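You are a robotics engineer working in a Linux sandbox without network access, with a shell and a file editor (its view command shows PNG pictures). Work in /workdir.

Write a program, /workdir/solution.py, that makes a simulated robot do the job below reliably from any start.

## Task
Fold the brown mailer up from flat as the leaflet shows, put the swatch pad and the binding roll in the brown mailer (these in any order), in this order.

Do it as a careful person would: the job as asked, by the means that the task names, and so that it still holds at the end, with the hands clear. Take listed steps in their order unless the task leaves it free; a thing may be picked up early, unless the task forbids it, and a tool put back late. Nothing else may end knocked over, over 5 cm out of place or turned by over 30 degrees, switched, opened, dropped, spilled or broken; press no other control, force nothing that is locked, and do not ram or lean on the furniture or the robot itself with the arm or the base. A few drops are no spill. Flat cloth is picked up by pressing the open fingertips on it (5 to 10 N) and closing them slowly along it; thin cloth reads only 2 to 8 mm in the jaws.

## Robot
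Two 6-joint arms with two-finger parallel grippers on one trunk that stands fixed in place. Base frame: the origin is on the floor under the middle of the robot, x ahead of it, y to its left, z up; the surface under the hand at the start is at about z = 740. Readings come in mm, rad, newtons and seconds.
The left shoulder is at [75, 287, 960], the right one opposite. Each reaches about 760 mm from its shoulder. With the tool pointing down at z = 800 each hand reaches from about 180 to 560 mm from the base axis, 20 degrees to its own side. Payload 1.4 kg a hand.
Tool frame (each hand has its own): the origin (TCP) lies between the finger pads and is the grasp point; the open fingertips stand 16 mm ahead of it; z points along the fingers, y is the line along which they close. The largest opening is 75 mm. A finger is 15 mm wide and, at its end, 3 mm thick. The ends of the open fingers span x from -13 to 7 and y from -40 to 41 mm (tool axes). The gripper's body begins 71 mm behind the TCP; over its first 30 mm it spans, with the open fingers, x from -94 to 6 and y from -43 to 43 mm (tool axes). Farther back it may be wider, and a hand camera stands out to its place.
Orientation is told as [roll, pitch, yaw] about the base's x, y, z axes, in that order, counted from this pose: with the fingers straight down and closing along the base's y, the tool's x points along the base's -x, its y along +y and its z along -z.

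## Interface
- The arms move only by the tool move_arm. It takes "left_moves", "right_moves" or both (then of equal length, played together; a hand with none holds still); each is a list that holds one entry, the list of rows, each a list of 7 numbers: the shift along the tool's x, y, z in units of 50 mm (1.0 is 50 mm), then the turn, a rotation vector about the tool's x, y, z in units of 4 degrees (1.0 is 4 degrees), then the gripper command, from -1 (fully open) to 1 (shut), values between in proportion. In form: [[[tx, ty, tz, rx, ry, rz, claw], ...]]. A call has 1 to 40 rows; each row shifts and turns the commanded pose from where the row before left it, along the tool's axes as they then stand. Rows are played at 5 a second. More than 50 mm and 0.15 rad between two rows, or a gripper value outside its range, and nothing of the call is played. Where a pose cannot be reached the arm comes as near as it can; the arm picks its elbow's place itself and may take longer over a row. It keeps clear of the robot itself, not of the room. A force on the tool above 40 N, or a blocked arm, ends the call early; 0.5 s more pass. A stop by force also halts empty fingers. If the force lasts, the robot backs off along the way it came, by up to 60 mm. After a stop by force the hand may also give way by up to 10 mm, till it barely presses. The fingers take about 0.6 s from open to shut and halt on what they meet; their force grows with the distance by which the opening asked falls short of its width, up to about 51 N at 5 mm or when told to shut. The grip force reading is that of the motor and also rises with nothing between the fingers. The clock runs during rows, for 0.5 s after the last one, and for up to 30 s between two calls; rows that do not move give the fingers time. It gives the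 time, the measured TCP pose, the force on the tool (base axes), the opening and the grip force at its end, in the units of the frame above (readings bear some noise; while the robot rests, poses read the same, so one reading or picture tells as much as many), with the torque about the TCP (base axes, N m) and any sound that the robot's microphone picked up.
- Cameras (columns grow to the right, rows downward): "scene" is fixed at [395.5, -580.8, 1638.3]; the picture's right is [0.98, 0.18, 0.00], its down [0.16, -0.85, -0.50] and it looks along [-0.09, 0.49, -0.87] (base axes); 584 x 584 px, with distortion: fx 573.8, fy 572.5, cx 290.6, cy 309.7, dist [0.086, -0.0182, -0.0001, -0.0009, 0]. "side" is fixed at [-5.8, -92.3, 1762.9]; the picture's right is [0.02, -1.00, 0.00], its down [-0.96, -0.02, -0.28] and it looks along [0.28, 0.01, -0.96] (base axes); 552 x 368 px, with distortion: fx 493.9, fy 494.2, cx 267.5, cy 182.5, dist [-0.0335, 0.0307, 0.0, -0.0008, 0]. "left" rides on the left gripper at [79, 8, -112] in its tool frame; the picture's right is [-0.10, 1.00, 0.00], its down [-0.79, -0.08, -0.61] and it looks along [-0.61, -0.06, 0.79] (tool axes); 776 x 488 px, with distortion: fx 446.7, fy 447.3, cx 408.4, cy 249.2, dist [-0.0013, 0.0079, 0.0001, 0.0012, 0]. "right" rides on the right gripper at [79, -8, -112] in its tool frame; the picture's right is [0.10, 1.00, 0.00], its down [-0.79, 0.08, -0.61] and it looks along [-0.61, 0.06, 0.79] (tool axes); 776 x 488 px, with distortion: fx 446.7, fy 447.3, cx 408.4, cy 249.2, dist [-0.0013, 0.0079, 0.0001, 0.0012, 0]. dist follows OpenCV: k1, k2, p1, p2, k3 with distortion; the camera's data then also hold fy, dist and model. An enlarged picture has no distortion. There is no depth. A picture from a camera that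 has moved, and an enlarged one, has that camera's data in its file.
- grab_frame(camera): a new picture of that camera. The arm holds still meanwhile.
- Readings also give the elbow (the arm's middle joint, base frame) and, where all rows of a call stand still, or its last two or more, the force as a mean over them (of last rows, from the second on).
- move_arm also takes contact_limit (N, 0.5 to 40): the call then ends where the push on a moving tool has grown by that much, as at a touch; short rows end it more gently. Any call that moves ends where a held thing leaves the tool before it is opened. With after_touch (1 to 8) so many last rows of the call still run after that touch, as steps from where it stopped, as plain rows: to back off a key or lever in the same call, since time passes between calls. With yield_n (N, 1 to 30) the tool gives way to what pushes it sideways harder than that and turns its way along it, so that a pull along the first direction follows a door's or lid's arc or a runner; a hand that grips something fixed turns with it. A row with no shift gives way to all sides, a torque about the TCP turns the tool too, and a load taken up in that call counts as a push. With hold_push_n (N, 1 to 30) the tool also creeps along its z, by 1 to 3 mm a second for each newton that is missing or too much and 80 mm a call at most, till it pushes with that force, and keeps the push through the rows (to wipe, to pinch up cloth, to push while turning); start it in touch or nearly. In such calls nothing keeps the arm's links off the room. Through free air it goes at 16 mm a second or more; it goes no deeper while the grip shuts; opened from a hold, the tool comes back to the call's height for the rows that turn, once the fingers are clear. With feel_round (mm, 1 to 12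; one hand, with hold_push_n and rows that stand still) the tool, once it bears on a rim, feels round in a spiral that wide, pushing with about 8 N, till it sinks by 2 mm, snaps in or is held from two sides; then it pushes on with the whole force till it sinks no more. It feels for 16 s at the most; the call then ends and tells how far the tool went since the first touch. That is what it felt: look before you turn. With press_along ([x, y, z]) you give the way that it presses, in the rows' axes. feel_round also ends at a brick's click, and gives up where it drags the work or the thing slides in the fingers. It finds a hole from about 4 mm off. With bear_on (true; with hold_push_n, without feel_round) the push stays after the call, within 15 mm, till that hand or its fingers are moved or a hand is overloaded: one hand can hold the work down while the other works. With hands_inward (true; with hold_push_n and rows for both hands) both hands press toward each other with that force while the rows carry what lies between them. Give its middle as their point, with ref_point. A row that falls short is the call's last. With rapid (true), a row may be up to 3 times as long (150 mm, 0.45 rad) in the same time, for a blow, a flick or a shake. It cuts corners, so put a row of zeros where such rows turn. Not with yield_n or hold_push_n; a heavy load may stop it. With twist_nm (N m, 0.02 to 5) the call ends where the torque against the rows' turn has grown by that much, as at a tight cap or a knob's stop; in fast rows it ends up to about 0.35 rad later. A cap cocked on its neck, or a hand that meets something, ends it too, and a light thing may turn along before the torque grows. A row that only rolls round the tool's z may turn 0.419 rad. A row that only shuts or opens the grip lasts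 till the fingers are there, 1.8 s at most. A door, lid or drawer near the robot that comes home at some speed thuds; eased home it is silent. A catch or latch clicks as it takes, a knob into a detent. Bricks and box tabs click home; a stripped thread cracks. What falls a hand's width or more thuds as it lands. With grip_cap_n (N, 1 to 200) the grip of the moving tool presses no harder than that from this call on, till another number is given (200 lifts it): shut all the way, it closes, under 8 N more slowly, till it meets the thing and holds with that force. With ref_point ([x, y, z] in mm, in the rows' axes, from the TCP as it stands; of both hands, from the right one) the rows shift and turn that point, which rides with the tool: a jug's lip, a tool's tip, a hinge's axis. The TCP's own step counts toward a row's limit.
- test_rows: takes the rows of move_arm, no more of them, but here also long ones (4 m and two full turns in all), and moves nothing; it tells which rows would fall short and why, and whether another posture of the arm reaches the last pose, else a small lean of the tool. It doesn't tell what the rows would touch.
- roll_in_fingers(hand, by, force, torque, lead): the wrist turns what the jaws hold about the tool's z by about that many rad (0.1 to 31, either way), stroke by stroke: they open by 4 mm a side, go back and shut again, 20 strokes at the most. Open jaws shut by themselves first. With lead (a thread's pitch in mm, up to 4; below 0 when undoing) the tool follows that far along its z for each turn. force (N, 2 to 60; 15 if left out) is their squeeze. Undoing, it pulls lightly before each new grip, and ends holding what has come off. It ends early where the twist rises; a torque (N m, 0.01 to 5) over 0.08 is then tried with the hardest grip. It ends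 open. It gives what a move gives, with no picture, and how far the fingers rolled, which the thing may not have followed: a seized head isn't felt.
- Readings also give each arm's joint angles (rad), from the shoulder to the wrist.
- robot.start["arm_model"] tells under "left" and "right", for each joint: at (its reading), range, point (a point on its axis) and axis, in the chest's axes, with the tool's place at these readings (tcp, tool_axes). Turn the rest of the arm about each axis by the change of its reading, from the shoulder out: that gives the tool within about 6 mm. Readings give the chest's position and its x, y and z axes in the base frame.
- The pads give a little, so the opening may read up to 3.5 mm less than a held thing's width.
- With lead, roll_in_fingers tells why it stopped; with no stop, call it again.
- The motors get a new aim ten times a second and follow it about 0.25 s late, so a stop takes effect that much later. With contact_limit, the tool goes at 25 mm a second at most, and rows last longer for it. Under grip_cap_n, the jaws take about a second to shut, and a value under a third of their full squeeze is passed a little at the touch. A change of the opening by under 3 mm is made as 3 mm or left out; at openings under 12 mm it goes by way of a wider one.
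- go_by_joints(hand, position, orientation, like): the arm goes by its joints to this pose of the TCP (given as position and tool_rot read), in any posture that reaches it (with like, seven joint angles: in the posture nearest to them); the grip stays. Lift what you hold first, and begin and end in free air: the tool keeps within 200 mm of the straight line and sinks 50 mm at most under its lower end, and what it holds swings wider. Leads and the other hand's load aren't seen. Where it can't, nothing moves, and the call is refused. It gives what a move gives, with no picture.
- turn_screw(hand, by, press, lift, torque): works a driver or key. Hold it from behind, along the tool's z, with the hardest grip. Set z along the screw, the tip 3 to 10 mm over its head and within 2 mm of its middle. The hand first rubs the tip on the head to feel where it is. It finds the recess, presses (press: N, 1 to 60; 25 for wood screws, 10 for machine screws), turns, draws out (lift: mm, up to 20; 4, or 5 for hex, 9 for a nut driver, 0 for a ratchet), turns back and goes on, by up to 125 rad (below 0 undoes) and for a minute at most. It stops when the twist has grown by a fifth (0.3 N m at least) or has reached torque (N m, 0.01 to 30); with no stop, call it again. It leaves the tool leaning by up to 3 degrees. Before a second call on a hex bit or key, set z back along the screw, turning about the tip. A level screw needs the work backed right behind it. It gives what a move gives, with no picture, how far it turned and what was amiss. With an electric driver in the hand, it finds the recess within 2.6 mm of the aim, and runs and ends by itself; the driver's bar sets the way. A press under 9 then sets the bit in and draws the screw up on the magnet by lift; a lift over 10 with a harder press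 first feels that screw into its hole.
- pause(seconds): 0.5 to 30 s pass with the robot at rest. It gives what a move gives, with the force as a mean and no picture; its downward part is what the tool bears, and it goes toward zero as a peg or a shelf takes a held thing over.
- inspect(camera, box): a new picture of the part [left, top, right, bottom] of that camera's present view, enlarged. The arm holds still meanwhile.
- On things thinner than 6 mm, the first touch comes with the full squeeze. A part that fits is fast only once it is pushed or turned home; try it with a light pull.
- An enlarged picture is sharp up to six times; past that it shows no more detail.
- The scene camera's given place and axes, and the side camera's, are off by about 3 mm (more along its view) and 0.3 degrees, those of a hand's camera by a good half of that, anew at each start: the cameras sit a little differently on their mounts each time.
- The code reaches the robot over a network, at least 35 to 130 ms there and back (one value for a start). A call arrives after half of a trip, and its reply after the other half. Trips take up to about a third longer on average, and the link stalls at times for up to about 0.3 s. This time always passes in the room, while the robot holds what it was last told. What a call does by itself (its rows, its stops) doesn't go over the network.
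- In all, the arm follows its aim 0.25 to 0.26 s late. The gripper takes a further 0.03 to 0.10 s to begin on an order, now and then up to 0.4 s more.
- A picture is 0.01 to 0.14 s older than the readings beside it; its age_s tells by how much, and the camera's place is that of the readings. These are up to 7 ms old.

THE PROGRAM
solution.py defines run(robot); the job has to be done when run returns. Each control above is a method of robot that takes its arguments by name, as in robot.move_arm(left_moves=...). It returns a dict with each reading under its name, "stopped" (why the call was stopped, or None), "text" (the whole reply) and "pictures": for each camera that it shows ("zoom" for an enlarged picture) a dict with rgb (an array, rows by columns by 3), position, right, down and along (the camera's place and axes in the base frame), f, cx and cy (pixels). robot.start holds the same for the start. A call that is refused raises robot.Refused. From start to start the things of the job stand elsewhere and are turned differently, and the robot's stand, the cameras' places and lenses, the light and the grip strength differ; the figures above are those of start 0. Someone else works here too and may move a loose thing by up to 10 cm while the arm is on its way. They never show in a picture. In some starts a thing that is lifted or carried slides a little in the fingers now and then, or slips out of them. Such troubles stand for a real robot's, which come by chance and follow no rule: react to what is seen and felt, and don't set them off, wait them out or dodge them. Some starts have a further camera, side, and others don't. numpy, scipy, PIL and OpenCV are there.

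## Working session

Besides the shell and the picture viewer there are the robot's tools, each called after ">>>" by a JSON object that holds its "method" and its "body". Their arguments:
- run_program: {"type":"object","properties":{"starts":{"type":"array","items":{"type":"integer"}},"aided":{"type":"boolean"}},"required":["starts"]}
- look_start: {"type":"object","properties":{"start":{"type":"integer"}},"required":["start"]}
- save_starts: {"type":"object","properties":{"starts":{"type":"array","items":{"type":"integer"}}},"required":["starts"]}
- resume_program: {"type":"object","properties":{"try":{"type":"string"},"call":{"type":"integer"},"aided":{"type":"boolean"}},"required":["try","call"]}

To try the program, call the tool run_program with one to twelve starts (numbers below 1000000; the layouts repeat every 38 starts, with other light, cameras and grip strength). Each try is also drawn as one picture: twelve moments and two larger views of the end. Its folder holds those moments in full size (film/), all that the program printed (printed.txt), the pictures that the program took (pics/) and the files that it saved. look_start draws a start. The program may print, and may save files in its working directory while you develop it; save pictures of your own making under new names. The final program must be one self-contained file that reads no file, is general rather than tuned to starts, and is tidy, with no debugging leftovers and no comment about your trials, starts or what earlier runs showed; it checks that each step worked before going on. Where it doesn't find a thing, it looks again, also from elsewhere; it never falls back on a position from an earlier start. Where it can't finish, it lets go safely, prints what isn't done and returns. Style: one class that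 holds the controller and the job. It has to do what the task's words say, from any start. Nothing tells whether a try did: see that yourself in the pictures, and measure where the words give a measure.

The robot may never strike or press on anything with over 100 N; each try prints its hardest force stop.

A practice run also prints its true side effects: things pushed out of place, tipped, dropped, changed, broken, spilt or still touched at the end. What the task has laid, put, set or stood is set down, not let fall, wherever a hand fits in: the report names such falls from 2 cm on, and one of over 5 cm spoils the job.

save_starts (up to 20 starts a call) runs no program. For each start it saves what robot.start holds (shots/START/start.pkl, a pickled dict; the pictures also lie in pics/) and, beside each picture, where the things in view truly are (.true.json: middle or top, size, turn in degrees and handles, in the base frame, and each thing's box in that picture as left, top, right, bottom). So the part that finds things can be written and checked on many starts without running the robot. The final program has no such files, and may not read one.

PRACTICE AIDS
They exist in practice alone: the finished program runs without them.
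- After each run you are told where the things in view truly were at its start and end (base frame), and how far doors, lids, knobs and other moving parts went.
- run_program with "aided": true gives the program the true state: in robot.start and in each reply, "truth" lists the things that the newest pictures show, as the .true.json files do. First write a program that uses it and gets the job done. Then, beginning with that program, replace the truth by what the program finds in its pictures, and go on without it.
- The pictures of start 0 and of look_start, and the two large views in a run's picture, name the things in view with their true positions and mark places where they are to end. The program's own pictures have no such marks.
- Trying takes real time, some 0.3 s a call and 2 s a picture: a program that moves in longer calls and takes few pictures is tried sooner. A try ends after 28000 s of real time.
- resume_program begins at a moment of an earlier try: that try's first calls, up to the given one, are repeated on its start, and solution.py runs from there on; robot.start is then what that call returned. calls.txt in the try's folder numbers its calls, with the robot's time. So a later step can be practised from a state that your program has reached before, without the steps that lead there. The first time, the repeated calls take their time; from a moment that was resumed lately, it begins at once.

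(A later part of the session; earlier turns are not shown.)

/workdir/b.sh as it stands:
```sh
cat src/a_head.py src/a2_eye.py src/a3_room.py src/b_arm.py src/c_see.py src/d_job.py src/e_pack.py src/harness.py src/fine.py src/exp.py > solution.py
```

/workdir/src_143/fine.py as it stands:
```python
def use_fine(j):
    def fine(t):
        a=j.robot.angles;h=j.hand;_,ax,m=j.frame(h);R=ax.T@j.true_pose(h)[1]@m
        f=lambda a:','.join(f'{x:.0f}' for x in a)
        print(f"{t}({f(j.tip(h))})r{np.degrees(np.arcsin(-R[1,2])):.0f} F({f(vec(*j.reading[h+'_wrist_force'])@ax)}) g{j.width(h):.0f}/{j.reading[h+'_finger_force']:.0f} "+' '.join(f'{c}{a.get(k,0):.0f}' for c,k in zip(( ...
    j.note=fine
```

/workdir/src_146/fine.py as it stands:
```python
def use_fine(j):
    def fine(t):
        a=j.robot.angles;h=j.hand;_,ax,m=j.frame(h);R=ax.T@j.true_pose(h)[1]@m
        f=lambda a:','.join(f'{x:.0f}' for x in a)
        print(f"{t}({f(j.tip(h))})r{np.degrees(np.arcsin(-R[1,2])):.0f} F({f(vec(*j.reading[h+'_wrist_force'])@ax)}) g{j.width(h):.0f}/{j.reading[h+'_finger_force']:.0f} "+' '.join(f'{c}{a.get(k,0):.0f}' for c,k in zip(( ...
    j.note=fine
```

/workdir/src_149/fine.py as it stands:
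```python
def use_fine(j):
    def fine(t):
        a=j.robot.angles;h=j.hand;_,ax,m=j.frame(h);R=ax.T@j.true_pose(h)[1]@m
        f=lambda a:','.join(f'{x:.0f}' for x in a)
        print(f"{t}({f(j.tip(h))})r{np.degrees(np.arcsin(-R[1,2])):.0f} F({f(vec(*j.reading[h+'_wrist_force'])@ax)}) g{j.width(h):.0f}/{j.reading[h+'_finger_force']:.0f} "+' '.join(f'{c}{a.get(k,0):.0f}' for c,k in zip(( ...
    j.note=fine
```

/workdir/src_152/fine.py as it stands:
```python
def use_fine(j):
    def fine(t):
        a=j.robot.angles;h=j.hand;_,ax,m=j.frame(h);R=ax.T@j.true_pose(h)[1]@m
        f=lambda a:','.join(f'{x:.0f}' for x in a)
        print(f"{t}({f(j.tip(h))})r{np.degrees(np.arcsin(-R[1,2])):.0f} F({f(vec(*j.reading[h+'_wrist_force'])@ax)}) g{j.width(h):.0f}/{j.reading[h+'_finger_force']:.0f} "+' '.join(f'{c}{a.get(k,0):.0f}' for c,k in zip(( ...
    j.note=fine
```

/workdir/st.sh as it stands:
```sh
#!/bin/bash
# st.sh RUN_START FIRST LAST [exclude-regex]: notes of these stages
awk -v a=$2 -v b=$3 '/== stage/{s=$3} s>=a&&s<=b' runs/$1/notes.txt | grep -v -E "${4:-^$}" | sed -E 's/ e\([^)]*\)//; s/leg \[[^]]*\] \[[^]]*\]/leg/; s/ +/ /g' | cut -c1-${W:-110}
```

```bash
cd /workdir && W=150 ./st.sh 154_start264 6 7 'saw|leg|true' | head -60; sed -n '/def lift_front_wall/,/def get_behind_front_wall/p' solution.py
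```

```text
== stage 6 at 433.0
[443] hold: l(-13,40,5) F(3,1,18) g50/0 
[444] hold: l(-14,41,4) F(4,-1,23) g50/0 
[445] look41 n92 a0.94 front:13/14: r(-70,222,149) F(1,0,0) g0/41 
[455] land 6.5: r(-104,75,25) F(-11,8,20) g75/0 
[458] under: r(-87,74,29) F(-2,1,2) g75/0 
[465] TROUBLE a move ended early (right hand out of reach, approached as far as the arm can): r(-41,74,66) F(-6,0,1) g75/0 front=79 
[479] look42 n132 a0.72 : l(-37,207,150) F(0,0,0) g50/0 M[-3 -1 0] 
[489] slid: l(-12,41,6) F(-1,1,14) g50/0 M[-3 -1 0] 
[490] slid: l(-28,56,5) F(-5,9,28) g50/0 M[-22 13 -3] 
[492] slid: l(8,18,14) F(-1,1,0) g50/0 back=82 M[-10 4 -4] 
[493] slid: l(-3,30,9) F(0,1,0) g50/0 M[-10 4 -4] 
[494] hold: l(-10,32,6) F(4,-1,10) g50/0 M[-12 4 -3] 
[495] hold: l(-12,33,5) F(4,-1,15) g50/0 M[-12 4 -3] 
[497] hold: l(-13,34,4) F(5,0,22) g50/0 M[-12 4 -3] 
[498] hold: l(-13,34,4) F(5,-2,24) g50/0 M[-12 4 -3] 
[499] look43 n139 a0.94 front:37/39: r(-45,226,151) F(-2,1,0) g75/0 M[-4 2 1] 
[510] land 7.2: r(-97,75,26) F(-4,3,7) g75/0 M[-4 2 1] 
[513] under: r(-81,71,34) F(-2,2,2) g75/0 M[-4 2 1] 
[520] TROUBLE a move ended early (right hand out of reach, approached as far as the arm can): r(-44,74,60) F(-6,1,2) g75/0 M[-4 2 1] 
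[534] look44 n156 a0.87 : r(-38,234,150) F(-3,1,0) g75/0 
[544] slid: l(-9,40,6) F(-3,2,12) g50/0 
[545] slid: l(-28,51,5) F(-7,5,25) g50/0 M[-23 10 -2] 
[547] TROUBLE a move ended early (stopped in row 2 (left hand): the force on the tool passed its limit at 40 N (the readings are from after the stop);
[555] look45 n135 a0.85 : l(-39,198,149) F(-1,1,-1) g50/0 
[565] slid: l(-11,40,6) F(-1,0,12) g50/0 
[566] slid: l(-29,52,5) F(-6,6,23) g50/0 M[-22 9 -2] 
[567] slid: l(-40,58,5) F(-9,7,24) g50/0 M[-36 14 -3] 
[569] TROUBLE a move ended early (stopped in row 2 (left hand): the force on the tool passed its limit at 40 N (the readings are from after the stop);
[576] look46 n170 a0.93 : r(-41,225,151) F(0,0,0) g75/0 
[588] hold: l(-14,39,5) F(4,0,16) g50/0 
[589] hold: l(-15,40,4) F(3,2,21) g50/0 
[590] hold: l(-15,40,3) F(4,-1,27) g50/0 
[591] look47 n141 a0.94 front:41/42: r(-71,221,149) F(3,-1,0) g75/0 
== stage 7 at 591.4
[606] hold: l(29,37,7) F(2,0,16) g50/0 M[ 3 -2 0] 
[607] hold: l(28,37,7) F(3,0,22) g50/0 M[ 3 -2 0] 
[609] hold: l(28,38,4) F(2,-1,24) g50/0 M[ 3 -2 0] 
[610] look48 n148 a0.93 front:41/42: r(-75,218,150) F(-1,1,0) g75/0 
[624] over136: r(-39,67,35) F(-6,0,3) g0/40 front=134 
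[626] over142: r(-35,67,32) F(-8,1,10) g0/40 Lfe=-10 front=140 Rfe=-10 
[627] over146: r(-34,66,29) F(-8,1,13) g0/40 Lfe=-20 front=144 Rfe=-20 
[628] over149: r(-32,66,27) F(-9,4,16) g0/40 Lfe=-31 front=148 Rfe=-31 
[630] over149: r(-32,66,27) F(-8,2,14) g0/40 Lfe=-37 Rfe=-37 
[654] look49 n140 a0.81 front:90/90: r(-37,206,135) F(-1,2,1) g75/0 Lfe=-23 front=90 Rfe=-23 
    def lift_front_wall(self, hand, wall):
        """Slides one of the open fingertips under the front wall's rim and swings the wall up."""
        def tip_at(u, z, push=(0, 0, 0), **more):
            return Step(vec(u, 67, z), tool(-78, -35, 34), JAWS, vec(*push), (0, -JAWS / 2, 16),
                        10, **more)

        def under(angle, push=5):
            u, z = blend(angle, [(10, -116, low), (20, -111, low + 5), (35, -103, 23),
                                 (52, -91, 35), (70, -79, 41), (90, -64, 44), (105, -53, 42)])
            return tip_at(u, z, push * fold({wall: max(angle, 45)})[wall][0][:, 2])

        self.travel(hand, tip_at(-130, 90))
        low = max(self.land(hand, tip_at(-134, 0)), -1) + 3
        self.move(hand, tip_at(-134, low + 5, rows=3), tip_at(-122, low + 1)._replace(speed=4),
                  under(10, 2)._replace(rows=3))
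        self.follow(hand, *([under(angle) for angle in range(last - 15, last + 1, 5)]
                            for last in (25, 45, 65, 85, 105)))
        self.wait(4)
        self.move(hand, *(under(angle, 0) for angle in range(100, 49, -10)), tip_at(-112, 50),
                  tip_at(-112, 90))
        self.angles[wall] = 60

    def get_behind_front_wall(self, hand):
```

```bash
cd /workdir && sed -n '/# ---- Making room/,/def packing_pose/p' solution.py | head -100
```

```text
    # ---- Making room

    def way_to(self, goal):
        """The poses through which the mailer slides to a goal."""
        length = np.linalg.norm((goal - self.pose) * (1, 1, 3))
        return np.linspace(self.pose, goal, int(length / 15) + 2)[1:]

    def drawback(self, pose):
        """How badly a pose suits the folding, the way there included."""
        x, y, yaw = pose
        way = np.linspace(self.pose, pose, 4)[1:]
        reach = ((x - 417) / 14) ** 2 + ((y - 130) / 95) ** 4 + ((yaw - 8.5 - y / 70) / 4) ** 2
        clutter = (nearness(HIGH_SWEEP, pose, self.clutter, 15).sum()
                   + sum(nearness(BLANK, each, self.clutter, 8).sum() for each in way))
        overhang = np.maximum(12 - inset(self.table, moved(FOOTING, pose)), 0)
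        in_the_way = sum(any(nearness(area, each, self.footprint(name), 9).any() for area, each
                             in zip((BLANK, BLANK, LOW_SWEEP, SIDE_SWEEP), (*way, pose)))
                         for name in THINGS)
        return (reach + clutter / 25 + (overhang ** 2).sum() / 30 + in_the_way
                + np.linalg.norm((pose - self.pose) * (1, 1, 3)) / 300)

    def clear_way(self, needed, *wanted):
        """Moves the things off a needed area, and off a wanted one too if there is room."""
        for name in [*THINGS] * 3:
            def spots():
                return self.free_spots(name, self.things[name], needed, *wanted)

            blocking = cKDTree(needed).query(self.footprint(name))[0].min() < 8
            if blocking and not self.in_box(self.things[name]) and spots()[0][0] < 700:
                self.try_carry(name, spots, 42)

    def slide(self, steps, goal):
        """Slides the mailer to a pose under the fingertips that stand on it at these steps."""
        pushes, way = {}, self.way_to(goal)
        for hand, step in steps.items():
            course = self.target(hand, step, goal)[0] - self.target(hand, step)[0]
            heading = course @ self.frame(hand)[1] / max(np.linalg.norm(course), 8)
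            pushes[hand] = 3 * heading - 8 * UP
        for leg in ([self.pose], *np.array_split(way, len(way) // 4 + 1), [goal] * 3, [goal] * 3):
            orders = {hand: [] for hand in steps}
            for pose in leg:
                self.settle(pose)
                for hand, step in steps.items():
                    orders[hand] += self.straight(hand, [step._replace(push=pushes[hand])])
            self.play(orders)
            for hand, step in steps.items():
                pushes[hand] += np.clip(self.bearing(hand) - 20, 0, 8) * UP
                if (self.pose == goal).all():
                    pushes[hand] += np.clip(self.lack(hand, step) * (1, 1, 0), -3, 3)

    def drag(self, goal):
        """Drags the flat blank to a pose with the shut fingers of both hands."""
        around = self.surroundings()
        options = [Step(vec(*spot, CARD + lean / 10), tool(yaw, 0, lean), 0) for spot in DRAG_SPOTS
                   for yaw in (0, -30, -60, -90) for lean in (10, 22, 34)]

        def overhangs(hand, step, pose):
            origin, axes, _ = self.frame(hand, pose)
            return inset(self.table, origin + axes @ step.point) < 15

        def awkwardness(hand, step):
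            return sum(self.strain(hand, step, around, pose) - step.point[1] / 10
                       + 500 * overhangs(hand, step, pose) for pose in (self.pose, goal))

        steps = {hand: min(options, key=partial(awkwardness, hand)) for hand in HANDS}
        self.play({hand: self.swing(hand, drawn_back(step, 0, 75)) for hand, step in steps.items()})
        steps = {hand: drawn_back(step, 0, self.land(hand, step)) for hand, step in steps.items()}
        self.slide(steps, goal)
        self.play({hand: self.straight(hand, [step._replace(push=-5 * UP, rows=2),
                                              drawn_back(step, 0, 12)._replace(speed=6),
                                              drawn_back(step, 0, 80)])
                   for hand, step in steps.items()})
        self.play({hand: self.swing(hand, self.within_reach(hand, OVERVIEW)) for hand in HANDS})
        self.look('left', anywhere=True)

    def make_room(self):
        """Learns where everything is, and brings the blank to where both hands can fold it."""
        views = self.survey()
        self.park('left')
        views += self.find_things(THINGS, 3)
        self.table, self.clutter, self.berth = map_table(
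            views, np.vstack([moved(BLANK.data, self.pose), *map(self.footprint, THINGS)]))

    def place_blank(self):
        for attempt in range(5):
            goal = min(lattice((21, 7), (120, 10), (5, 2.5)) + (410, 135, 10.5), key=self.drawback)
            if self.drawback(self.pose) < self.drawback(goal) + 1.2 + attempt:
                self.home = self.pose
                self.clear_way(moved(LOW_SWEEP.data, self.pose), moved(SIDE_SWEEP.data, self.pose))
                return self.park('right')
            way = [moved(BLANK.data, pose) for pose in self.way_to(goal)]
            self.clear_way(np.vstack([*way, moved(LOW_SWEEP.data, goal)]),
                           moved(SIDE_SWEEP.data, goal))
            self.drag(goal)
        raise Trouble('the blank does not follow the fingers')

    # ---- The job

    def clear_right_side(self):
        self.hold('left', 'right side')
```

```bash
cd /workdir && sh b.sh; python3 -m py_compile solution.py
```

```text
(no output)
```

>>> {"method": "run_program", "body": {"starts": [1001,2002,3003,4004,5005,6006,7007,8008,9009,10010], "aided": true}}

```text
start 1001: the program ran to its end; ended at 1165 s after 699 calls; force stops 0; side effects: none; picture: runs/155_start1001/film.png
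truly, at the start (base frame, mm): brown mailer middle [398.0, 75.0, 741.0], turned -103.0 degrees; swatch pad middle [533.0, -195.0, 752.0], turned 109.0 degrees; brown mailer inside top [402.0, 75.0, 743.0], turned -103.0 degrees; binding roll middle [318.0, -220.0, 756.0], turned 91.0 degrees; brown mailer right inner wall middle [355.0, -116.0, 741.0], turned to 0.0 degrees (shut 90.0, open 0.0); brown mailer right wall top middle [362.0, -85.0, 741.0], turned to 0.0 degrees (shut 90.0, open 0.0); brown mailer right outer wall middle [369.0, -54.0, 741.0], turned to 0.0 degrees (shut 90.0, open 0.0); brown mailer front wall middle [308.0, 96.0, 741.0], turned to 0.0 degrees (shut 90.0, open 0.0); brown mailer right back ear middle [459.0, -70.0, 741.0], turned to 0.0 degrees (shut 90.0, open 0.0); brown mailer right front ear middle [280.0, -30.0, 741.0], turned to -0.0 degrees (shut 90.0, open 0.0); brown mailer left front ear middle [337.0, 221.0, 741.0], turned to -0.0 degrees (shut 90.0, open 0.0); tray middle [439.0, -435.0, 767.0], turned -90.0 degrees; brown mailer right lid wing middle [555.0, -76.0, 741.0], turned to 0.0 degrees (shut 90.0, open 0.0); brown mailer left outer wall middle [427.0, 205.0, 741.0], turned to 0.0 degrees (shut 90.0, open 0.0); brown mailer back wall middle [489.0, 55.0, 741.0], turned to -0.0 degrees (shut 90.0, open 0.0); brown mailer left wall top middle [434.0, 236.0, 741.0], turned to 0.0 degrees (shut 90.0, open 0.0)
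truly, at the end (base frame, mm): brown mailer middle [436.0, 74.0, 741.0], turned -83.0 degrees; swatch pad middle [445.0, 33.0, 755.0], turned 7.0 degrees; brown mailer inside top [440.0, 74.0, 743.0], turned -83.0 degrees; binding roll middle [431.0, 119.0, 759.0], turned 172.0 degrees; brown mailer right lid wing middle [516.0, -30.0, 864.0], turned to 0.0 degrees (shut 90.0, open 0.0); brown mailer right wall top middle [449.0, -26.0, 800.0], turned to 88.0 degrees (shut 90.0, open 0.0); brown mailer right outer wall middle [450.0, -29.0, 771.0], turned to 89.5 degrees (shut 90.0, open 0.0); brown mailer right front ear middle [414.0, -30.0, 770.0], turned to 89.6 degrees (shut 90.0, open 0.0); brown mailer right inner wall middle [449.0, -22.0, 771.0], turned to 91.3 degrees (shut 90.0, open 0.0); brown mailer right back ear middle [485.0, -21.0, 770.0], turned to 89.6 degrees (shut 90.0, open 0.0); brown mailer tuck flap middle [502.0, 82.0, 950.0], turned to -0.3 degrees (shut 90.0, open 0.0); brown mailer lid middle [501.0, 82.0, 862.0], turned to 0.0 degrees (shut 90.0, open 0.0); brown mailer front wall middle [373.0, 65.0, 770.0], turned to 89.3 degrees (shut 90.0, open 0.0); brown mailer left lid wing middle [485.0, 194.0, 864.0], turned to 4.7 degrees (shut 90.0, open 0.0); brown mailer back wall middle [500.0, 82.0, 771.0], turned to 89.3 degrees (shut 90.0, open 0.0); brown mailer left wall top middle [423.0, 173.0, 799.0], turned to 92.6 degrees (shut 90.0, open 0.0)
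truly, parts that move: brown mailer right inner wall turns from 90 (shut) to 0 (open) degrees: 0 at the start, -0.1 to 109.6 on the way, 91.3 at the end; brown mailer right wall top turns from 90 (shut) to 0 (open) degrees: 0 at the start, 0 to 99.7 on the way, 88 at the end; brown mailer right outer wall turns from 90 (shut) to 0 (open) degrees: 0 at the start, 0 to 90.5 on the way, 89.5 at the end; brown mailer front wall turns from 90 (shut) to 0 (open) degrees: 0 at the start, 0 to 146.6 on the way, 89.3 at the end; brown mailer right back ear turns from 90 (shut) to 0 (open) degrees: 0 at the start, -58.1 to 151.4 on the way, 89.6 at the end; brown mailer right front ear turns from 90 (shut) to 0 (open) degrees: -0 at the start, -27.9 to 150 on the way, 89.6 at the end; brown mailer left front ear turns from 90 (shut) to 0 (open) degrees: -0 at the start, -27.9 to 157.4 on the way, 89.6 at the end; brown mailer right lid wing turns from 90 (shut) to 0 (open) degrees: 0 at the start, 0 to 0.1 on the way, 0 at the end

start 2002: the program ran to its end; ended at 1751 s after 1083 calls; force stops 0; side effects: none; picture: runs/155_start2002/film.png
truly, at the start (base frame, mm): brown mailer middle [389.0, 250.0, 741.0], turned -102.0 degrees; swatch pad middle [423.0, -47.0, 752.0], turned -12.0 degrees; brown mailer inside top [393.0, 249.0, 743.0], turned -102.0 degrees; binding roll middle [305.0, -24.0, 756.0], turned -82.0 degrees; tray middle [339.0, -285.0, 767.0], turned -90.0 degrees; brown mailer front wall middle [298.0, 269.0, 741.0], turned to 0.0 degrees (shut 90.0, open 0.0); green tag middle [505.0, -470.0, 780.0], turned -90.0 degrees; brown mailer left front ear middle [326.0, 395.0, 741.0], turned to -0.0 degrees (shut 90.0, open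 0.0); brown mailer right front ear middle [272.0, 144.0, 741.0], turned to -0.0 degrees (shut 90.0, open 0.0); brown mailer left outer wall middle [416.0, 380.0, 741.0], turned to 0.0 degrees (shut 90.0, open 0.0); cloth middle [330.0, -629.0, 741.0], its own corners [[195.0, -442.0, 741.0], [196.0, -802.0, 742.0], [456.0, -811.0, 741.0], [455.0, -451.0, 741.0]], 100% lying open; red tag middle [565.0, -470.0, 780.0], turned -90.0 degrees; brown mailer right outer wall middle [361.0, 121.0, 741.0], turned to 0.0 degrees (shut 90.0, open 0.0); brown mailer left wall top middle [423.0, 411.0, 741.0], turned to 0.0 degrees (shut 90.0, open 0.0); brown mailer right wall top middle [354.0, 89.0, 741.0], turned to 0.0 degrees (shut 90.0, open 0.0); brown mailer back wall middle [480.0, 231.0, 741.0], turned to -0.0 degrees (shut 90.0, open 0.0)
truly, at the end (base frame, mm): brown mailer middle [418.0, 133.0, 741.0], turned -76.0 degrees; swatch pad middle [427.0, 102.0, 755.0], turned 12.0 degrees; brown mailer inside top [422.0, 134.0, 743.0], turned -76.0 degrees; binding roll middle [402.0, 177.0, 759.0], turned 36.0 degrees; brown mailer right lid wing middle [508.0, 38.0, 864.0], turned to 0.0 degrees (shut 90.0, open 0.0); brown mailer right wall top middle [442.0, 36.0, 800.0], turned to 85.7 degrees (shut 90.0, open 0.0); brown mailer right outer wall middle [443.0, 32.0, 771.0], turned to 89.5 degrees (shut 90.0, open 0.0); brown mailer right front ear middle [407.0, 27.0, 769.0], turned to 89.6 degrees (shut 90.0, open 0.0); brown mailer right inner wall middle [441.0, 39.0, 771.0], turned to 93.6 degrees (shut 90.0, open 0.0); brown mailer right back ear middle [476.0, 44.0, 769.0], turned to 89.6 degrees (shut 90.0, open 0.0); brown mailer lid middle [481.0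, 148.0, 862.0], turned to -0.1 degrees (shut 90.0, open 0.0); brown mailer tuck flap middle [481.0, 149.0, 950.0], turned to 0.0 degrees (shut 90.0, open 0.0); brown mailer front wall middle [356.0, 117.0, 770.0], turned to 89.7 degrees (shut 90.0, open 0.0); brown mailer back wall middle [480.0, 148.0, 771.0], turned to 89.7 degrees (shut 90.0, open 0.0); leaflet middle [630.0, -201.0, 873.0], turned -95.0 degrees; brown mailer left lid wing middle [452.0, 258.0, 864.0], turned to 4.2 degrees (shut 90.0, open 0.0)
truly, parts that move: brown mailer front wall turns from 90 (shut) to 0 (open) degrees: 0 at the start, -0.8 to 143.2 on the way, 89.7 at the end; brown mailer left front ear turns from 90 (shut) to 0 (open) degrees: -0 at the start, -19.5 to 152 on the way, 89.6 at the end; brown mailer right front ear turns from 90 (shut) to 0 (open) degrees: -0 at the start, -19.5 to 150.2 on the way, 89.6 at the end; brown mailer left outer wall turns from 90 (shut) to 0 (open) degrees: 0 at the start, 0 to 91.2 on the way, 89.5 at the end; brown mailer right outer wall turns from 90 (shut) to 0 (open) degrees: 0 at the start, 0 to 90.5 on the way, 89.5 at the end; brown mailer left wall top turns from 90 (shut) to 0 (open) degrees: 0 at the start, 0 to 99.8 on the way, 90.6 at the end; brown mailer right wall top turns from 90 (shut) to 0 (open) degrees: 0 at the start, -0.2 to 99.7 on the way, 85.7 at the end; brown mailer back wall turns from 90 (shut) to 0 (open) degrees: -0 at the start, -0.2 to 151.8 on the way, 89.7 at the end

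start 3003: the program ran to its end; ended at 1696 s after 1109 calls; force stops 5, the hardest at 40 N; side effects: mailer is still touched; picture: runs/155_start3003/film.png
truly, at the start (base frame, mm): brown mailer middle [464.0, 191.0, 741.0], turned -67.0 degrees; swatch pad middle [602.0, -92.0, 752.0], turned 32.0 degrees; brown mailer inside top [468.0, 192.0, 743.0], turned -67.0 degrees; binding roll middle [468.0, -134.0, 756.0], turned 87.0 degrees; brown mailer front wall middle [379.0, 154.0, 741.0], turned to 0.0 degrees (shut 90.0, open 0.0); brown mailer left front ear middle [329.0, 272.0, 741.0], turned to -0.0 degrees (shut 90.0, open 0.0); brown mailer left outer wall middle [412.0, 312.0, 741.0], turned to 0.0 degrees (shut 90.0, open 0.0); brown mailer left wall top middle [399.0, 342.0, 741.0], turned to 0.0 degrees (shut 90.0, open 0.0); brown mailer left inner wall middle [386.0, 371.0, 741.0], turned to 0.0 degrees (shut 90.0, open 0.0); brown mailer back wall middle [550.0, 228.0, 741.0], turned to -0.0 degrees (shut 90.0, open 0.0); brown mailer right front ear middle [431.0, 36.0, 741.0], turned to -0.0 degrees (shut 90.0, open 0.0); brown mailer left back ear middle [497.0, 345.0, 741.0], turned to 0.0 degrees (shut 90.0, open 0.0); brown mailer right outer wall middle [517.0, 69.0, 741.0], turned to 0.0 degrees (shut 90.0, open 0.0); tray middle [489.0, -335.0, 767.0], turned -90.0 degrees; brown mailer right wall top middle [530.0, 39.0, 741.0], turned to 0.0 degrees (shut 90.0, open 0.0); brown mailer right back ear middle [600.0, 109.0, 741.0], turned to 0.0 degrees (shut 90.0, open 0.0)
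truly, at the end (base frame, mm): brown mailer middle [425.0, 148.0, 741.0], turned -75.0 degrees; swatch pad middle [602.0, -92.0, 752.0], turned 32.0 degrees; brown mailer inside top [429.0, 150.0, 743.0], turned -75.0 degrees; binding roll middle [468.0, -134.0, 756.0], turned 87.0 degrees; brown mailer left inner wall middle [374.0, 338.0, 742.0], turned to 0.1 degrees (shut 90.0, open 0.0); brown mailer right back ear middle [488.0, 61.0, 772.0], turned to 87.9 degrees (shut 90.0, open 0.0); brown mailer left wall top middle [383.0, 308.0, 742.0], turned to -0.1 degrees (shut 90.0, open 0.0); brown mailer back wall middle [490.0, 166.0, 771.0], turned to 84.9 degrees (shut 90.0, open 0.0); brown mailer right front ear middle [415.0, 39.0, 772.0], turned to 84.3 degrees (shut 90.0, open 0.0); brown mailer front wall middle [361.0, 131.0, 770.0], turned to 83.9 degrees (shut 90.0, open 0.0); brown mailer right outer wall middle [460.0, 20.0, 742.0], turned to 0.1 degrees (shut 90.0, open 0.0); brown mailer left outer wall middle [391.0, 276.0, 742.0], turned to 0.0 degrees (shut 90.0, open 0.0); brown mailer left front ear middle [362.0, 235.0, 772.0], turned to 90.1 degrees (shut 90.0, open 0.0); brown mailer right wall top middle [468.0, -11.0, 742.0], turned to -0.1 degrees (shut 90.0, open 0.0); brown mailer lid middle [498.0, 168.0, 861.0], turned to -0.1 degrees (shut 90.0, open 0.0); brown mailer left back ear middle [437.0, 253.0, 772.0], turned to 93.7 degrees (shut 90.0, open 0.0)
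truly, parts that move: brown mailer front wall turns from 90 (shut) to 0 (open) degrees: 0 at the start, 0 to 143.3 on the way, 83.9 at the end; brown mailer left front ear turns from 90 (shut) to 0 (open) degrees: -0 at the start, -19.8 to 153.3 on the way, 90.1 at the end; brown mailer left outer wall turns from 90 (shut) to 0 (open) degrees: 0 at the start, 0 to 0.8 on the way, 0 at the end; brown mailer left wall top turns from 90 (shut) to 0 (open) degrees: 0 at the start, -0.3 to 0.9 on the way, -0.1 at the end; brown mailer left inner wall turns from 90 (shut) to 0 (open) degrees: 0 at the start, -0.1 to 1.1 on the way, 0.1 at the end; brown mailer back wall turns from 90 (shut) to 0 (open) degrees: -0 at the start, -0.2 to 158.6 on the way, 84.9 at the end; brown mailer right front ear turns from 90 (shut) to 0 (open) degrees: -0 at the start, -19.8 to 152.1 on the way, 84.3 at the end; brown mailer left back ear turns from 90 (shut) to 0 (open) degrees: 0 at the start, -71.2 to 159.3 on the way, 93.7 at the end

start 4004: the program ran to its end; ended at 1402 s after 872 calls; force stops 3, the hardest at 40 N; side effects: none; picture: runs/155_start4004/film.png
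truly, at the start (base frame, mm): brown mailer middle [280.0, 227.0, 741.0], turned -80.0 degrees; swatch pad middle [390.0, -61.0, 752.0], turned 25.0 degrees; brown mailer inside top [284.0, 228.0, 743.0], turned -80.0 degrees; binding roll middle [257.0, -72.0, 756.0], turned 16.0 degrees; tray middle [339.0, -335.0, 767.0], turned -90.0 degrees; brown mailer back wall middle [372.0, 243.0, 741.0], turned to -0.0 degrees (shut 90.0, open 0.0); green tag middle [505.0, -520.0, 780.0], turned -90.0 degrees; brown mailer left outer wall middle [257.0, 357.0, 741.0], turned to -0.0 degrees (shut 90.0, open 0.0); brown mailer front wall middle [189.0, 211.0, 741.0], turned to 0.0 degrees (shut 90.0, open 0.0); brown mailer left back ear middle [348.0, 369.0, 741.0], turned to 0.0 degrees (shut 90.0, open 0.0); brown mailer right outer wall middle [303.0, 96.0, 741.0], turned to 0.0 degrees (shut 90.0, open 0.0); brown mailer right back ear middle [393.0, 116.0, 741.0], turned to 0.0 degrees (shut 90.0, open 0.0); brown mailer lid middle [462.0, 259.0, 741.0], turned to 0.0 degrees (shut 90.0, open 0.0); brown mailer left wall top middle [251.0, 389.0, 741.0], turned to 0.0 degrees (shut 90.0, open 0.0); brown mailer left front ear middle [167.0, 337.0, 741.0], turned to -0.0 degrees (shut 90.0, open 0.0); brown mailer right wall top middle [309.0, 64.0, 741.0], turned to 0.0 degrees (shut 90.0, open 0.0)
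truly, at the end (base frame, mm): brown mailer middle [422.0, 131.0, 741.0], turned -79.0 degrees; swatch pad middle [428.0, 100.0, 755.0], turned 11.0 degrees; brown mailer inside top [426.0, 132.0, 743.0], turned -79.0 degrees; binding roll middle [412.0, 176.0, 759.0], turned -16.0 degrees; brown mailer right lid wing middle [506.0, 32.0, 864.0], turned to -0.8 degrees (shut 90.0, open 0.0); brown mailer right wall top middle [440.0, 33.0, 799.0], turned to 91.3 degrees (shut 90.0, open 0.0); brown mailer right outer wall middle [441.0, 30.0, 771.0], turned to 89.5 degrees (shut 90.0, open 0.0); brown mailer right front ear middle [405.0, 27.0, 769.0], turned to 89.6 degrees (shut 90.0, open 0.0); brown mailer right inner wall middle [440.0, 37.0, 771.0], turned to 88.0 degrees (shut 90.0, open 0.0); brown mailer right back ear middle [475.0, 40.0, 769.0], turned to 89.6 degrees (shut 90.0, open 0.0); brown mailer tuck flap middle [485.0, 143.0, 950.0], turned to -0.6 degrees (shut 90.0, open 0.0); brown mailer lid middle [485.0, 143.0, 862.0], turned to 0.5 degrees (shut 90.0, open 0.0); brown mailer front wall middle [359.0, 120.0, 770.0], turned to 90.0 degrees (shut 90.0, open 0.0); brown mailer left lid wing middle [462.0, 255.0, 864.0], turned to 4.5 degrees (shut 90.0, open 0.0); brown mailer back wall middle [485.0, 143.0, 771.0], turned to 89.5 degrees (shut 90.0, open 0.0); brown mailer left wall top middle [403.0, 230.0, 800.0], turned to 80.4 degrees (shut 90.0, open 0.0)
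truly, parts that move: brown mailer back wall turns from 90 (shut) to 0 (open) degrees: -0 at the start, -0.2 to 156.7 on the way, 89.5 at the end; brown mailer left outer wall turns from 90 (shut) to 0 (open) degrees: -0 at the start, -0 to 91 on the way, 89.6 at the end; brown mailer front wall turns from 90 (shut) to 0 (open) degrees: 0 at the start, -0.3 to 152.1 on the way, 90 at the end; brown mailer left back ear turns from 90 (shut) to 0 (open) degrees: 0 at the start, -65.1 to 154.1 on the way, 89.6 at the end; brown mailer right outer wall turns from 90 (shut) to 0 (open) degrees: 0 at the start, -0.1 to 90.7 on the way, 89.5 at the end; brown mailer right back ear turns from 90 (shut) to 0 (open) degrees: 0 at the start, -65.1 to 152.7 on the way, 89.6 at the end; brown mailer lid turns from 90 (shut) to 0 (open) degrees: 0 at the start, -22.6 to 11.9 on the way, 0.5 at the end; brown mailer left wall top turns from 90 (shut) to 0 (open) degrees: 0 at the start, -0.1 to 99.3 on the way, 80.4 at the end

start 5005: the program ran to its end; ended at 1853 s after 1133 calls; force stops 2, the hardest at 40 N; side effects: none; picture: runs/155_start5005/film.png
truly, at the start (base frame, mm): brown mailer middle [285.0, 271.0, 741.0], turned -69.0 degrees; swatch pad middle [368.0, -37.0, 752.0], turned -30.0 degrees; brown mailer inside top [289.0, 272.0, 743.0], turned -69.0 degrees; binding roll middle [224.0, 48.0, 756.0], turned 157.0 degrees; tray middle [339.0, -235.0, 767.0], turned -90.0 degrees; green tag middle [505.0, -420.0, 780.0], turned -90.0 degrees; brown mailer front wall middle [198.0, 238.0, 741.0], turned to 0.0 degrees (shut 90.0, open 0.0); brown mailer back wall middle [373.0, 304.0, 741.0], turned to -0.0 degrees (shut 90.0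, open 0.0); brown mailer left outer wall middle [239.0, 395.0, 741.0], turned to 0.0 degrees (shut 90.0, open 0.0); cloth middle [330.0, -579.0, 741.0], its own corners [[195.0, -392.0, 741.0], [196.0, -752.0, 742.0], [456.0, -761.0, 741.0], [455.0, -401.0, 741.0]], 100% lying open; red tag middle [565.0, -420.0, 780.0], turned -90.0 degrees; brown mailer left front ear middle [154.0, 359.0, 741.0], turned to -0.0 degrees (shut 90.0, open 0.0); brown mailer left wall top middle [228.0, 425.0, 741.0], turned to 0.0 degrees (shut 90.0, open 0.0); brown mailer left back ear middle [326.0, 423.0, 741.0], turned to 0.0 degrees (shut 90.0, open 0.0); brown mailer right outer wall middle [332.0, 147.0, 741.0], turned to 0.0 degrees (shut 90.0, open 0.0); brown mailer right front ear middle [244.0, 118.0, 741.0], turned to -0.0 degrees (shut 90.0, open 0.0)
truly, at the end (base frame, mm): brown mailer middle [443.0, 114.0, 741.0], turned -84.0 degrees; swatch pad middle [446.0, 82.0, 755.0], turned 6.0 degrees; brown mailer inside top [447.0, 115.0, 743.0], turned -84.0 degrees; binding roll middle [429.0, 157.0, 759.0], turned -174.0 degrees; brown mailer right lid wing middle [520.0, 8.0, 864.0], turned to -0.3 degrees (shut 90.0, open 0.0); brown mailer right wall top middle [452.0, 15.0, 799.0], turned to 92.5 degrees (shut 90.0, open 0.0); brown mailer right outer wall middle [453.0, 11.0, 771.0], turned to 89.5 degrees (shut 90.0, open 0.0); brown mailer right front ear middle [417.0, 11.0, 770.0], turned to 89.6 degrees (shut 90.0, open 0.0); brown mailer right inner wall middle [452.0, 18.0, 771.0], turned to 86.8 degrees (shut 90.0, open 0.0); brown mailer right back ear middle [488.0, 18.0, 770.0], turned to 89.6 degrees (shut 90.0, open 0.0); leaflet middle [626.0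, -149.0, 873.0], turned -92.0 degrees; brown mailer lid middle [509.0, 121.0, 862.0], turned to -1.2 degrees (shut 90.0, open 0.0); brown mailer tuck flap middle [512.0, 121.0, 950.0], turned to 0.2 degrees (shut 90.0, open 0.0); brown mailer front wall middle [378.0, 108.0, 770.0], turned to 89.2 degrees (shut 90.0, open 0.0); tray middle [338.0, -237.0, 767.0], turned -90.0 degrees; brown mailer back wall middle [507.0, 121.0, 771.0], turned to 89.3 degrees (shut 90.0, open 0.0)
truly, parts that move: brown mailer front wall turns from 90 (shut) to 0 (open) degrees: 0 at the start, -0.4 to 147 on the way, 89.2 at the end; brown mailer back wall turns from 90 (shut) to 0 (open) degrees: -0 at the start, -0.1 to 153.3 on the way, 89.3 at the end; brown mailer left outer wall turns from 90 (shut) to 0 (open) degrees: 0 at the start, 0 to 91.2 on the way, 89.5 at the end; brown mailer left front ear turns from 90 (shut) to 0 (open) degrees: -0 at the start, -28.5 to 159.3 on the way, 89.6 at the end; brown mailer left wall top turns from 90 (shut) to 0 (open) degrees: 0 at the start, -0.9 to 98.4 on the way, 92 at the end; brown mailer left back ear turns from 90 (shut) to 0 (open) degrees: 0 at the start, -53.9 to 156.6 on the way, 89.6 at the end; brown mailer right outer wall turns from 90 (shut) to 0 (open) degrees: 0 at the start, 0 to 90.9 on the way, 89.5 at the end; brown mailer right front ear turns from 90 (shut) to 0 (open) degrees: -0 at the start, -28.5 to 148.7 on the way, 89.6 at the end

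start 6006: the program ran to its end; ended at 1342 s after 832 calls; force stops 0; side effects: none; picture: runs/155_start6006/film.png
truly, at the start (base frame, mm): brown mailer middle [390.0, 191.0, 741.0], turned -112.0 degrees; swatch pad middle [408.0, -158.0, 752.0], turned 127.0 degrees; brown mailer inside top [394.0, 190.0, 743.0], turned -112.0 degrees; binding roll middle [303.0, -205.0, 756.0], turned 27.0 degrees; tray middle [389.0, -385.0, 767.0], turned -90.0 degrees; brown mailer right front ear middle [257.0, 107.0, 741.0], turned to -0.0 degrees (shut 90.0, open 0.0); brown mailer front wall middle [304.0, 227.0, 741.0], turned to 0.0 degrees (shut 90.0, open 0.0); brown mailer right outer wall middle [340.0, 69.0, 741.0], turned to 0.0 degrees (shut 90.0, open 0.0); brown mailer right wall top middle [328.0, 39.0, 741.0], turned to 0.0 degrees (shut 90.0, open 0.0); green tag middle [555.0, -570.0, 780.0], turned -90.0 degrees; brown mailer right inner wall middle [315.0, 9.0, 741.0], turned to 0.0 degrees (shut 90.0, open 0.0); brown mailer right back ear middle [426.0, 38.0, 741.0], turned to 0.0 degrees (shut 90.0, open 0.0); brown mailer back wall middle [476.0, 156.0, 741.0], turned to -0.0 degrees (shut 90.0, open 0.0); cloth middle [380.0, -729.0, 741.0], its own corners [[245.0, -542.0, 741.0], [246.0, -902.0, 742.0], [506.0, -911.0, 741.0], [505.0, -551.0, 741.0]], 100% lying open; brown mailer left front ear middle [354.0, 345.0, 741.0], turned to -0.0 degrees (shut 90.0, open 0.0); red tag middle [615.0, -570.0, 780.0], turned -90.0 degrees
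truly, at the end (base frame, mm): brown mailer middle [441.0, 111.0, 741.0], turned -84.0 degrees; swatch pad middle [435.0, 66.0, 755.0], turned -175.0 degrees; brown mailer inside top [445.0, 111.0, 743.0], turned -84.0 degrees; binding roll middle [434.0, 153.0, 759.0], turned 21.0 degrees; brown mailer right lid wing middle [518.0, 5.0, 864.0], turned to -0.1 degrees (shut 90.0, open 0.0); brown mailer right wall top middle [451.0, 11.0, 799.0], turned to 92.7 degrees (shut 90.0, open 0.0); brown mailer right front ear middle [416.0, 7.0, 770.0], turned to 89.6 degrees (shut 90.0, open 0.0); brown mailer right outer wall middle [452.0, 8.0, 771.0], turned to 89.5 degrees (shut 90.0, open 0.0); brown mailer right inner wall middle [451.0, 15.0, 771.0], turned to 86.5 degrees (shut 90.0, open 0.0); brown mailer right back ear middle [487.0, 15.0, 769.0], turned to 89.6 degrees (shut 90.0, open 0.0); brown mailer lid middle [505.0, 118.0, 862.0], turned to 0.0 degrees (shut 90.0, open 0.0); brown mailer tuck flap middle [506.0, 118.0, 950.0], turned to 0.0 degrees (shut 90.0, open 0.0); brown mailer front wall middle [377.0, 104.0, 770.0], turned to 89.4 degrees (shut 90.0, open 0.0); brown mailer back wall middle [504.0, 118.0, 771.0], turned to 89.5 degrees (shut 90.0, open 0.0); brown mailer left lid wing middle [491.0, 230.0, 864.0], turned to 4.8 degrees (shut 90.0, open 0.0); brown mailer left wall top middle [430.0, 210.0, 800.0], turned to 88.6 degrees (shut 90.0, open 0.0)
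truly, parts that move: brown mailer right front ear turns from 90 (shut) to 0 (open) degrees: -0 at the start, -27.9 to 149.1 on the way, 89.6 at the end; brown mailer front wall turns from 90 (shut) to 0 (open) degrees: 0 at the start, 0 to 146.3 on the way, 89.4 at the end; brown mailer right outer wall turns from 90 (shut) to 0 (open) degrees: 0 at the start, 0 to 90.7 on the way, 89.5 at the end; brown mailer right wall top turns from 90 (shut) to 0 (open) degrees: 0 at the start, 0 to 99.7 on the way, 92.7 at the end; brown mailer right inner wall turns from 90 (shut) to 0 (open) degrees: 0 at the start, -0.1 to 111.6 on the way, 86.5 at the end; brown mailer right back ear turns from 90 (shut) to 0 (open) degrees: 0 at the start, -55.3 to 149 on the way, 89.6 at the end; brown mailer back wall turns from 90 (shut) to 0 (open) degrees: -0 at the start, -0.1 to 153.7 on the way, 89.5 at the end; brown mailer left front ear turns from 90 (shut) to 0 (open) degrees: -0 at the start, -27.9 to 158.2 on the way, 89.6 at the end

start 7007: the program ran to its end; ended at 1372 s after 833 calls; force stops 0; side effects: none; picture: runs/155_start7007/film.png
truly, at the start (base frame, mm): brown mailer middle [401.0, 201.0, 741.0], turned -117.0 degrees; swatch pad middle [448.0, -61.0, 752.0], turned 120.0 degrees; brown mailer inside top [404.0, 199.0, 743.0], turned -117.0 degrees; binding roll middle [345.0, -84.0, 756.0], turned 53.0 degrees; brown mailer right inner wall middle [311.0, 26.0, 741.0], turned to 0.0 degrees (shut 90.0, open 0.0); brown mailer front wall middle [318.0, 243.0, 741.0], turned to 0.0 degrees (shut 90.0, open 0.0); brown mailer right wall top middle [326.0, 54.0, 741.0], turned to 0.0 degrees (shut 90.0, open 0.0); brown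 mailer right back ear middle [424.0, 45.0, 741.0], turned to 0.0 degrees (shut 90.0, open 0.0); brown mailer right outer wall middle [341.0, 83.0, 741.0], turned to 0.0 degrees (shut 90.0, open 0.0); brown mailer right front ear middle [261.0, 129.0, 741.0], turned to -0.0 degrees (shut 90.0, open 0.0); brown mailer left front ear middle [378.0, 357.0, 741.0], turned to -0.0 degrees (shut 90.0, open 0.0); brown mailer right lid wing middle [515.0, 16.0, 741.0], turned to 0.0 degrees (shut 90.0, open 0.0); brown mailer left outer wall middle [461.0, 319.0, 741.0], turned to 0.0 degrees (shut 90.0, open 0.0); brown mailer back wall middle [484.0, 159.0, 741.0], turned to -0.0 degrees (shut 90.0, open 0.0); brown mailer left wall top middle [476.0, 348.0, 741.0], turned to 0.0 degrees (shut 90.0, open 0.0); tray middle [389.0, -335.0, 767.0], turned -90.0 degrees
truly, at the end (base frame, mm): brown mailer middle [444.0, 131.0, 741.0], turned -78.0 degrees; swatch pad middle [452.0, 102.0, 755.0], turned 12.0 degrees; brown mailer inside top [448.0, 131.0, 743.0], turned -78.0 degrees; binding roll middle [434.0, 173.0, 759.0], turned 138.0 degrees; brown mailer right lid wing middle [531.0, 33.0, 864.0], turned to -0.1 degrees (shut 90.0, open 0.0); brown mailer right wall top middle [465.0, 33.0, 799.0], turned to 91.3 degrees (shut 90.0, open 0.0); brown mailer right outer wall middle [465.0, 29.0, 771.0], turned to 89.5 degrees (shut 90.0, open 0.0); brown mailer right front ear middle [430.0, 25.0, 770.0], turned to 89.6 degrees (shut 90.0, open 0.0); brown mailer right inner wall middle [464.0, 36.0, 771.0], turned to 88.0 degrees (shut 90.0, open 0.0); brown mailer right back ear middle [500.0, 40.0, 770.0], turned to 89.6 degrees (shut 90.0, open 0.0); brown mailer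 lid middle [508.0, 144.0, 862.0], turned to 0.1 degrees (shut 90.0, open 0.0); brown mailer tuck flap middle [508.0, 144.0, 950.0], turned to -0.0 degrees (shut 90.0, open 0.0); brown mailer front wall middle [381.0, 117.0, 770.0], turned to 89.3 degrees (shut 90.0, open 0.0); brown mailer back wall middle [507.0, 144.0, 771.0], turned to 89.4 degrees (shut 90.0, open 0.0); brown mailer left lid wing middle [482.0, 255.0, 864.0], turned to 4.4 degrees (shut 90.0, open 0.0); brown mailer left wall top middle [423.0, 229.0, 799.0], turned to 91.4 degrees (shut 90.0, open 0.0)
truly, parts that move: brown mailer right inner wall turns from 90 (shut) to 0 (open) degrees: 0 at the start, -0.1 to 108.3 on the way, 88 at the end; brown mailer front wall turns from 90 (shut) to 0 (open) degrees: 0 at the start, 0 to 148.1 on the way, 89.3 at the end; brown mailer right wall top turns from 90 (shut) to 0 (open) degrees: 0 at the start, 0 to 99.6 on the way, 91.3 at the end; brown mailer right back ear turns from 90 (shut) to 0 (open) degrees: 0 at the start, -59.4 to 151.4 on the way, 89.6 at the end; brown mailer right outer wall turns from 90 (shut) to 0 (open) degrees: 0 at the start, 0 to 90.7 on the way, 89.5 at the end; brown mailer right front ear turns from 90 (shut) to 0 (open) degrees: -0 at the start, -33.6 to 154 on the way, 89.6 at the end; brown mailer left front ear turns from 90 (shut) to 0 (open) degrees: -0 at the start, -33.6 to 157.3 on the way, 89.6 at the end; brown mailer right lid wing turns from 90 (shut) to 0 (open) degrees: 0 at the start, -0.3 to 0.1 on the way, -0.1 at the end

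start 8008: the program ran to its end; ended at 1438 s after 879 calls; force stops 0; side effects: none; picture: runs/155_start8008/film.png
truly, at the start (base frame, mm): brown mailer middle [342.0, 189.0, 741.0], turned -65.0 degrees; swatch pad middle [400.0, -65.0, 752.0], turned 21.0 degrees; brown mailer inside top [345.0, 190.0, 743.0], turned -65.0 degrees; binding roll middle [240.0, -64.0, 756.0], turned -55.0 degrees; tray middle [289.0, -335.0, 767.0], turned -90.0 degrees; brown mailer left outer wall middle [285.0, 309.0, 741.0], turned to 0.0 degrees (shut 90.0, open 0.0); brown mailer front wall middle [258.0, 149.0, 741.0], turned to 0.0 degrees (shut 90.0, open 0.0); green tag middle [455.0, -520.0, 780.0], turned -90.0 degrees; brown mailer back wall middle [426.0, 228.0, 741.0], turned to -0.0 degrees (shut 90.0, open 0.0); brown mailer left wall top middle [271.0, 338.0, 741.0], turned to 0.0 degrees (shut 90.0, open 0.0); brown mailer left front ear middle [204.0, 266.0, 741.0], turned to -0.0 degrees (shut 90.0, open 0.0); brown mailer left back ear middle [370.0, 344.0, 741.0], turned to 0.0 degrees (shut 90.0, open 0.0); brown mailer left inner wall middle [258.0, 367.0, 741.0], turned to 0.0 degrees (shut 90.0, open 0.0); brown mailer right outer wall middle [398.0, 69.0, 741.0], turned to 0.0 degrees (shut 90.0, open 0.0); red tag middle [515.0, -520.0, 780.0], turned -90.0 degrees; brown mailer lid middle [509.0, 267.0, 741.0], turned to -0.0 degrees (shut 90.0, open 0.0)
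truly, at the end (base frame, mm): brown mailer middle [399.0, 145.0, 741.0], turned -79.0 degrees; swatch pad middle [410.0, 115.0, 755.0], turned 11.0 degrees; brown mailer inside top [403.0, 146.0, 743.0], turned -79.0 degrees; binding roll middle [392.0, 191.0, 759.0], turned -106.0 degrees; brown mailer right lid wing middle [486.0, 47.0, 864.0], turned to -0.8 degrees (shut 90.0, open 0.0); brown mailer right wall top middle [418.0, 47.0, 799.0], turned to 92.4 degrees (shut 90.0, open 0.0); brown mailer right outer wall middle [418.0, 44.0, 771.0], turned to 89.5 degrees (shut 90.0, open 0.0); brown mailer right front ear middle [382.0, 40.0, 770.0], turned to 89.6 degrees (shut 90.0, open 0.0); brown mailer right inner wall middle [417.0, 51.0, 771.0], turned to 86.9 degrees (shut 90.0, open 0.0); brown mailer right back ear middle [453.0, 54.0, 769.0], turned to 89.6 degrees (shut 90.0, open 0.0); brown mailer tuck flap middle [468.0, 159.0, 950.0], turned to -0.0 degrees (shut 90.0, open 0.0); brown mailer lid middle [464.0, 158.0, 862.0], turned to -1.9 degrees (shut 90.0, open 0.0); brown mailer front wall middle [336.0, 133.0, 770.0], turned to 89.4 degrees (shut 90.0, open 0.0); brown mailer left lid wing middle [442.0, 269.0, 864.0], turned to 2.7 degrees (shut 90.0, open 0.0); brown mailer back wall middle [462.0, 157.0, 771.0], turned to 89.7 degrees (shut 90.0, open 0.0); brown mailer left wall top middle [380.0, 244.0, 799.0], turned to 92.4 degrees (shut 90.0, open 0.0)
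truly, parts that move: brown mailer left outer wall turns from 90 (shut) to 0 (open) degrees: 0 at the start, -0.1 to 91 on the way, 89.5 at the end; brown mailer front wall turns from 90 (shut) to 0 (open) degrees: 0 at the start, 0 to 151.3 on the way, 89.4 at the end; brown mailer back wall turns from 90 (shut) to 0 (open) degrees: -0 at the start, -0.1 to 154.7 on the way, 89.7 at the end; brown mailer left wall top turns from 90 (shut) to 0 (open) degrees: 0 at the start, 0 to 99.3 on the way, 92.4 at the end; brown mailer left front ear turns from 90 (shut) to 0 (open) degrees: -0 at the start, -46.5 to 156.9 on the way, 89.6 at the end; brown mailer left back ear turns from 90 (shut) to 0 (open) degrees: 0 at the start, -58.5 to 153.4 on the way, 89.6 at the end; brown mailer left inner wall turns from 90 (shut) to 0 (open) degrees: 0 at the start, -0.1 to 110.6 on the way, 86.9 at the end; brown mailer right outer wall turns from 90 (shut) to 0 (open) degrees: 0 at the start, 0 to 90.8 on the way, 89.5 at the end

start 9009: the program ran to its end; ended at 1333 s after 797 calls; force stops 3, the hardest at 41 N; side effects: none; picture: runs/155_start9009/film.png
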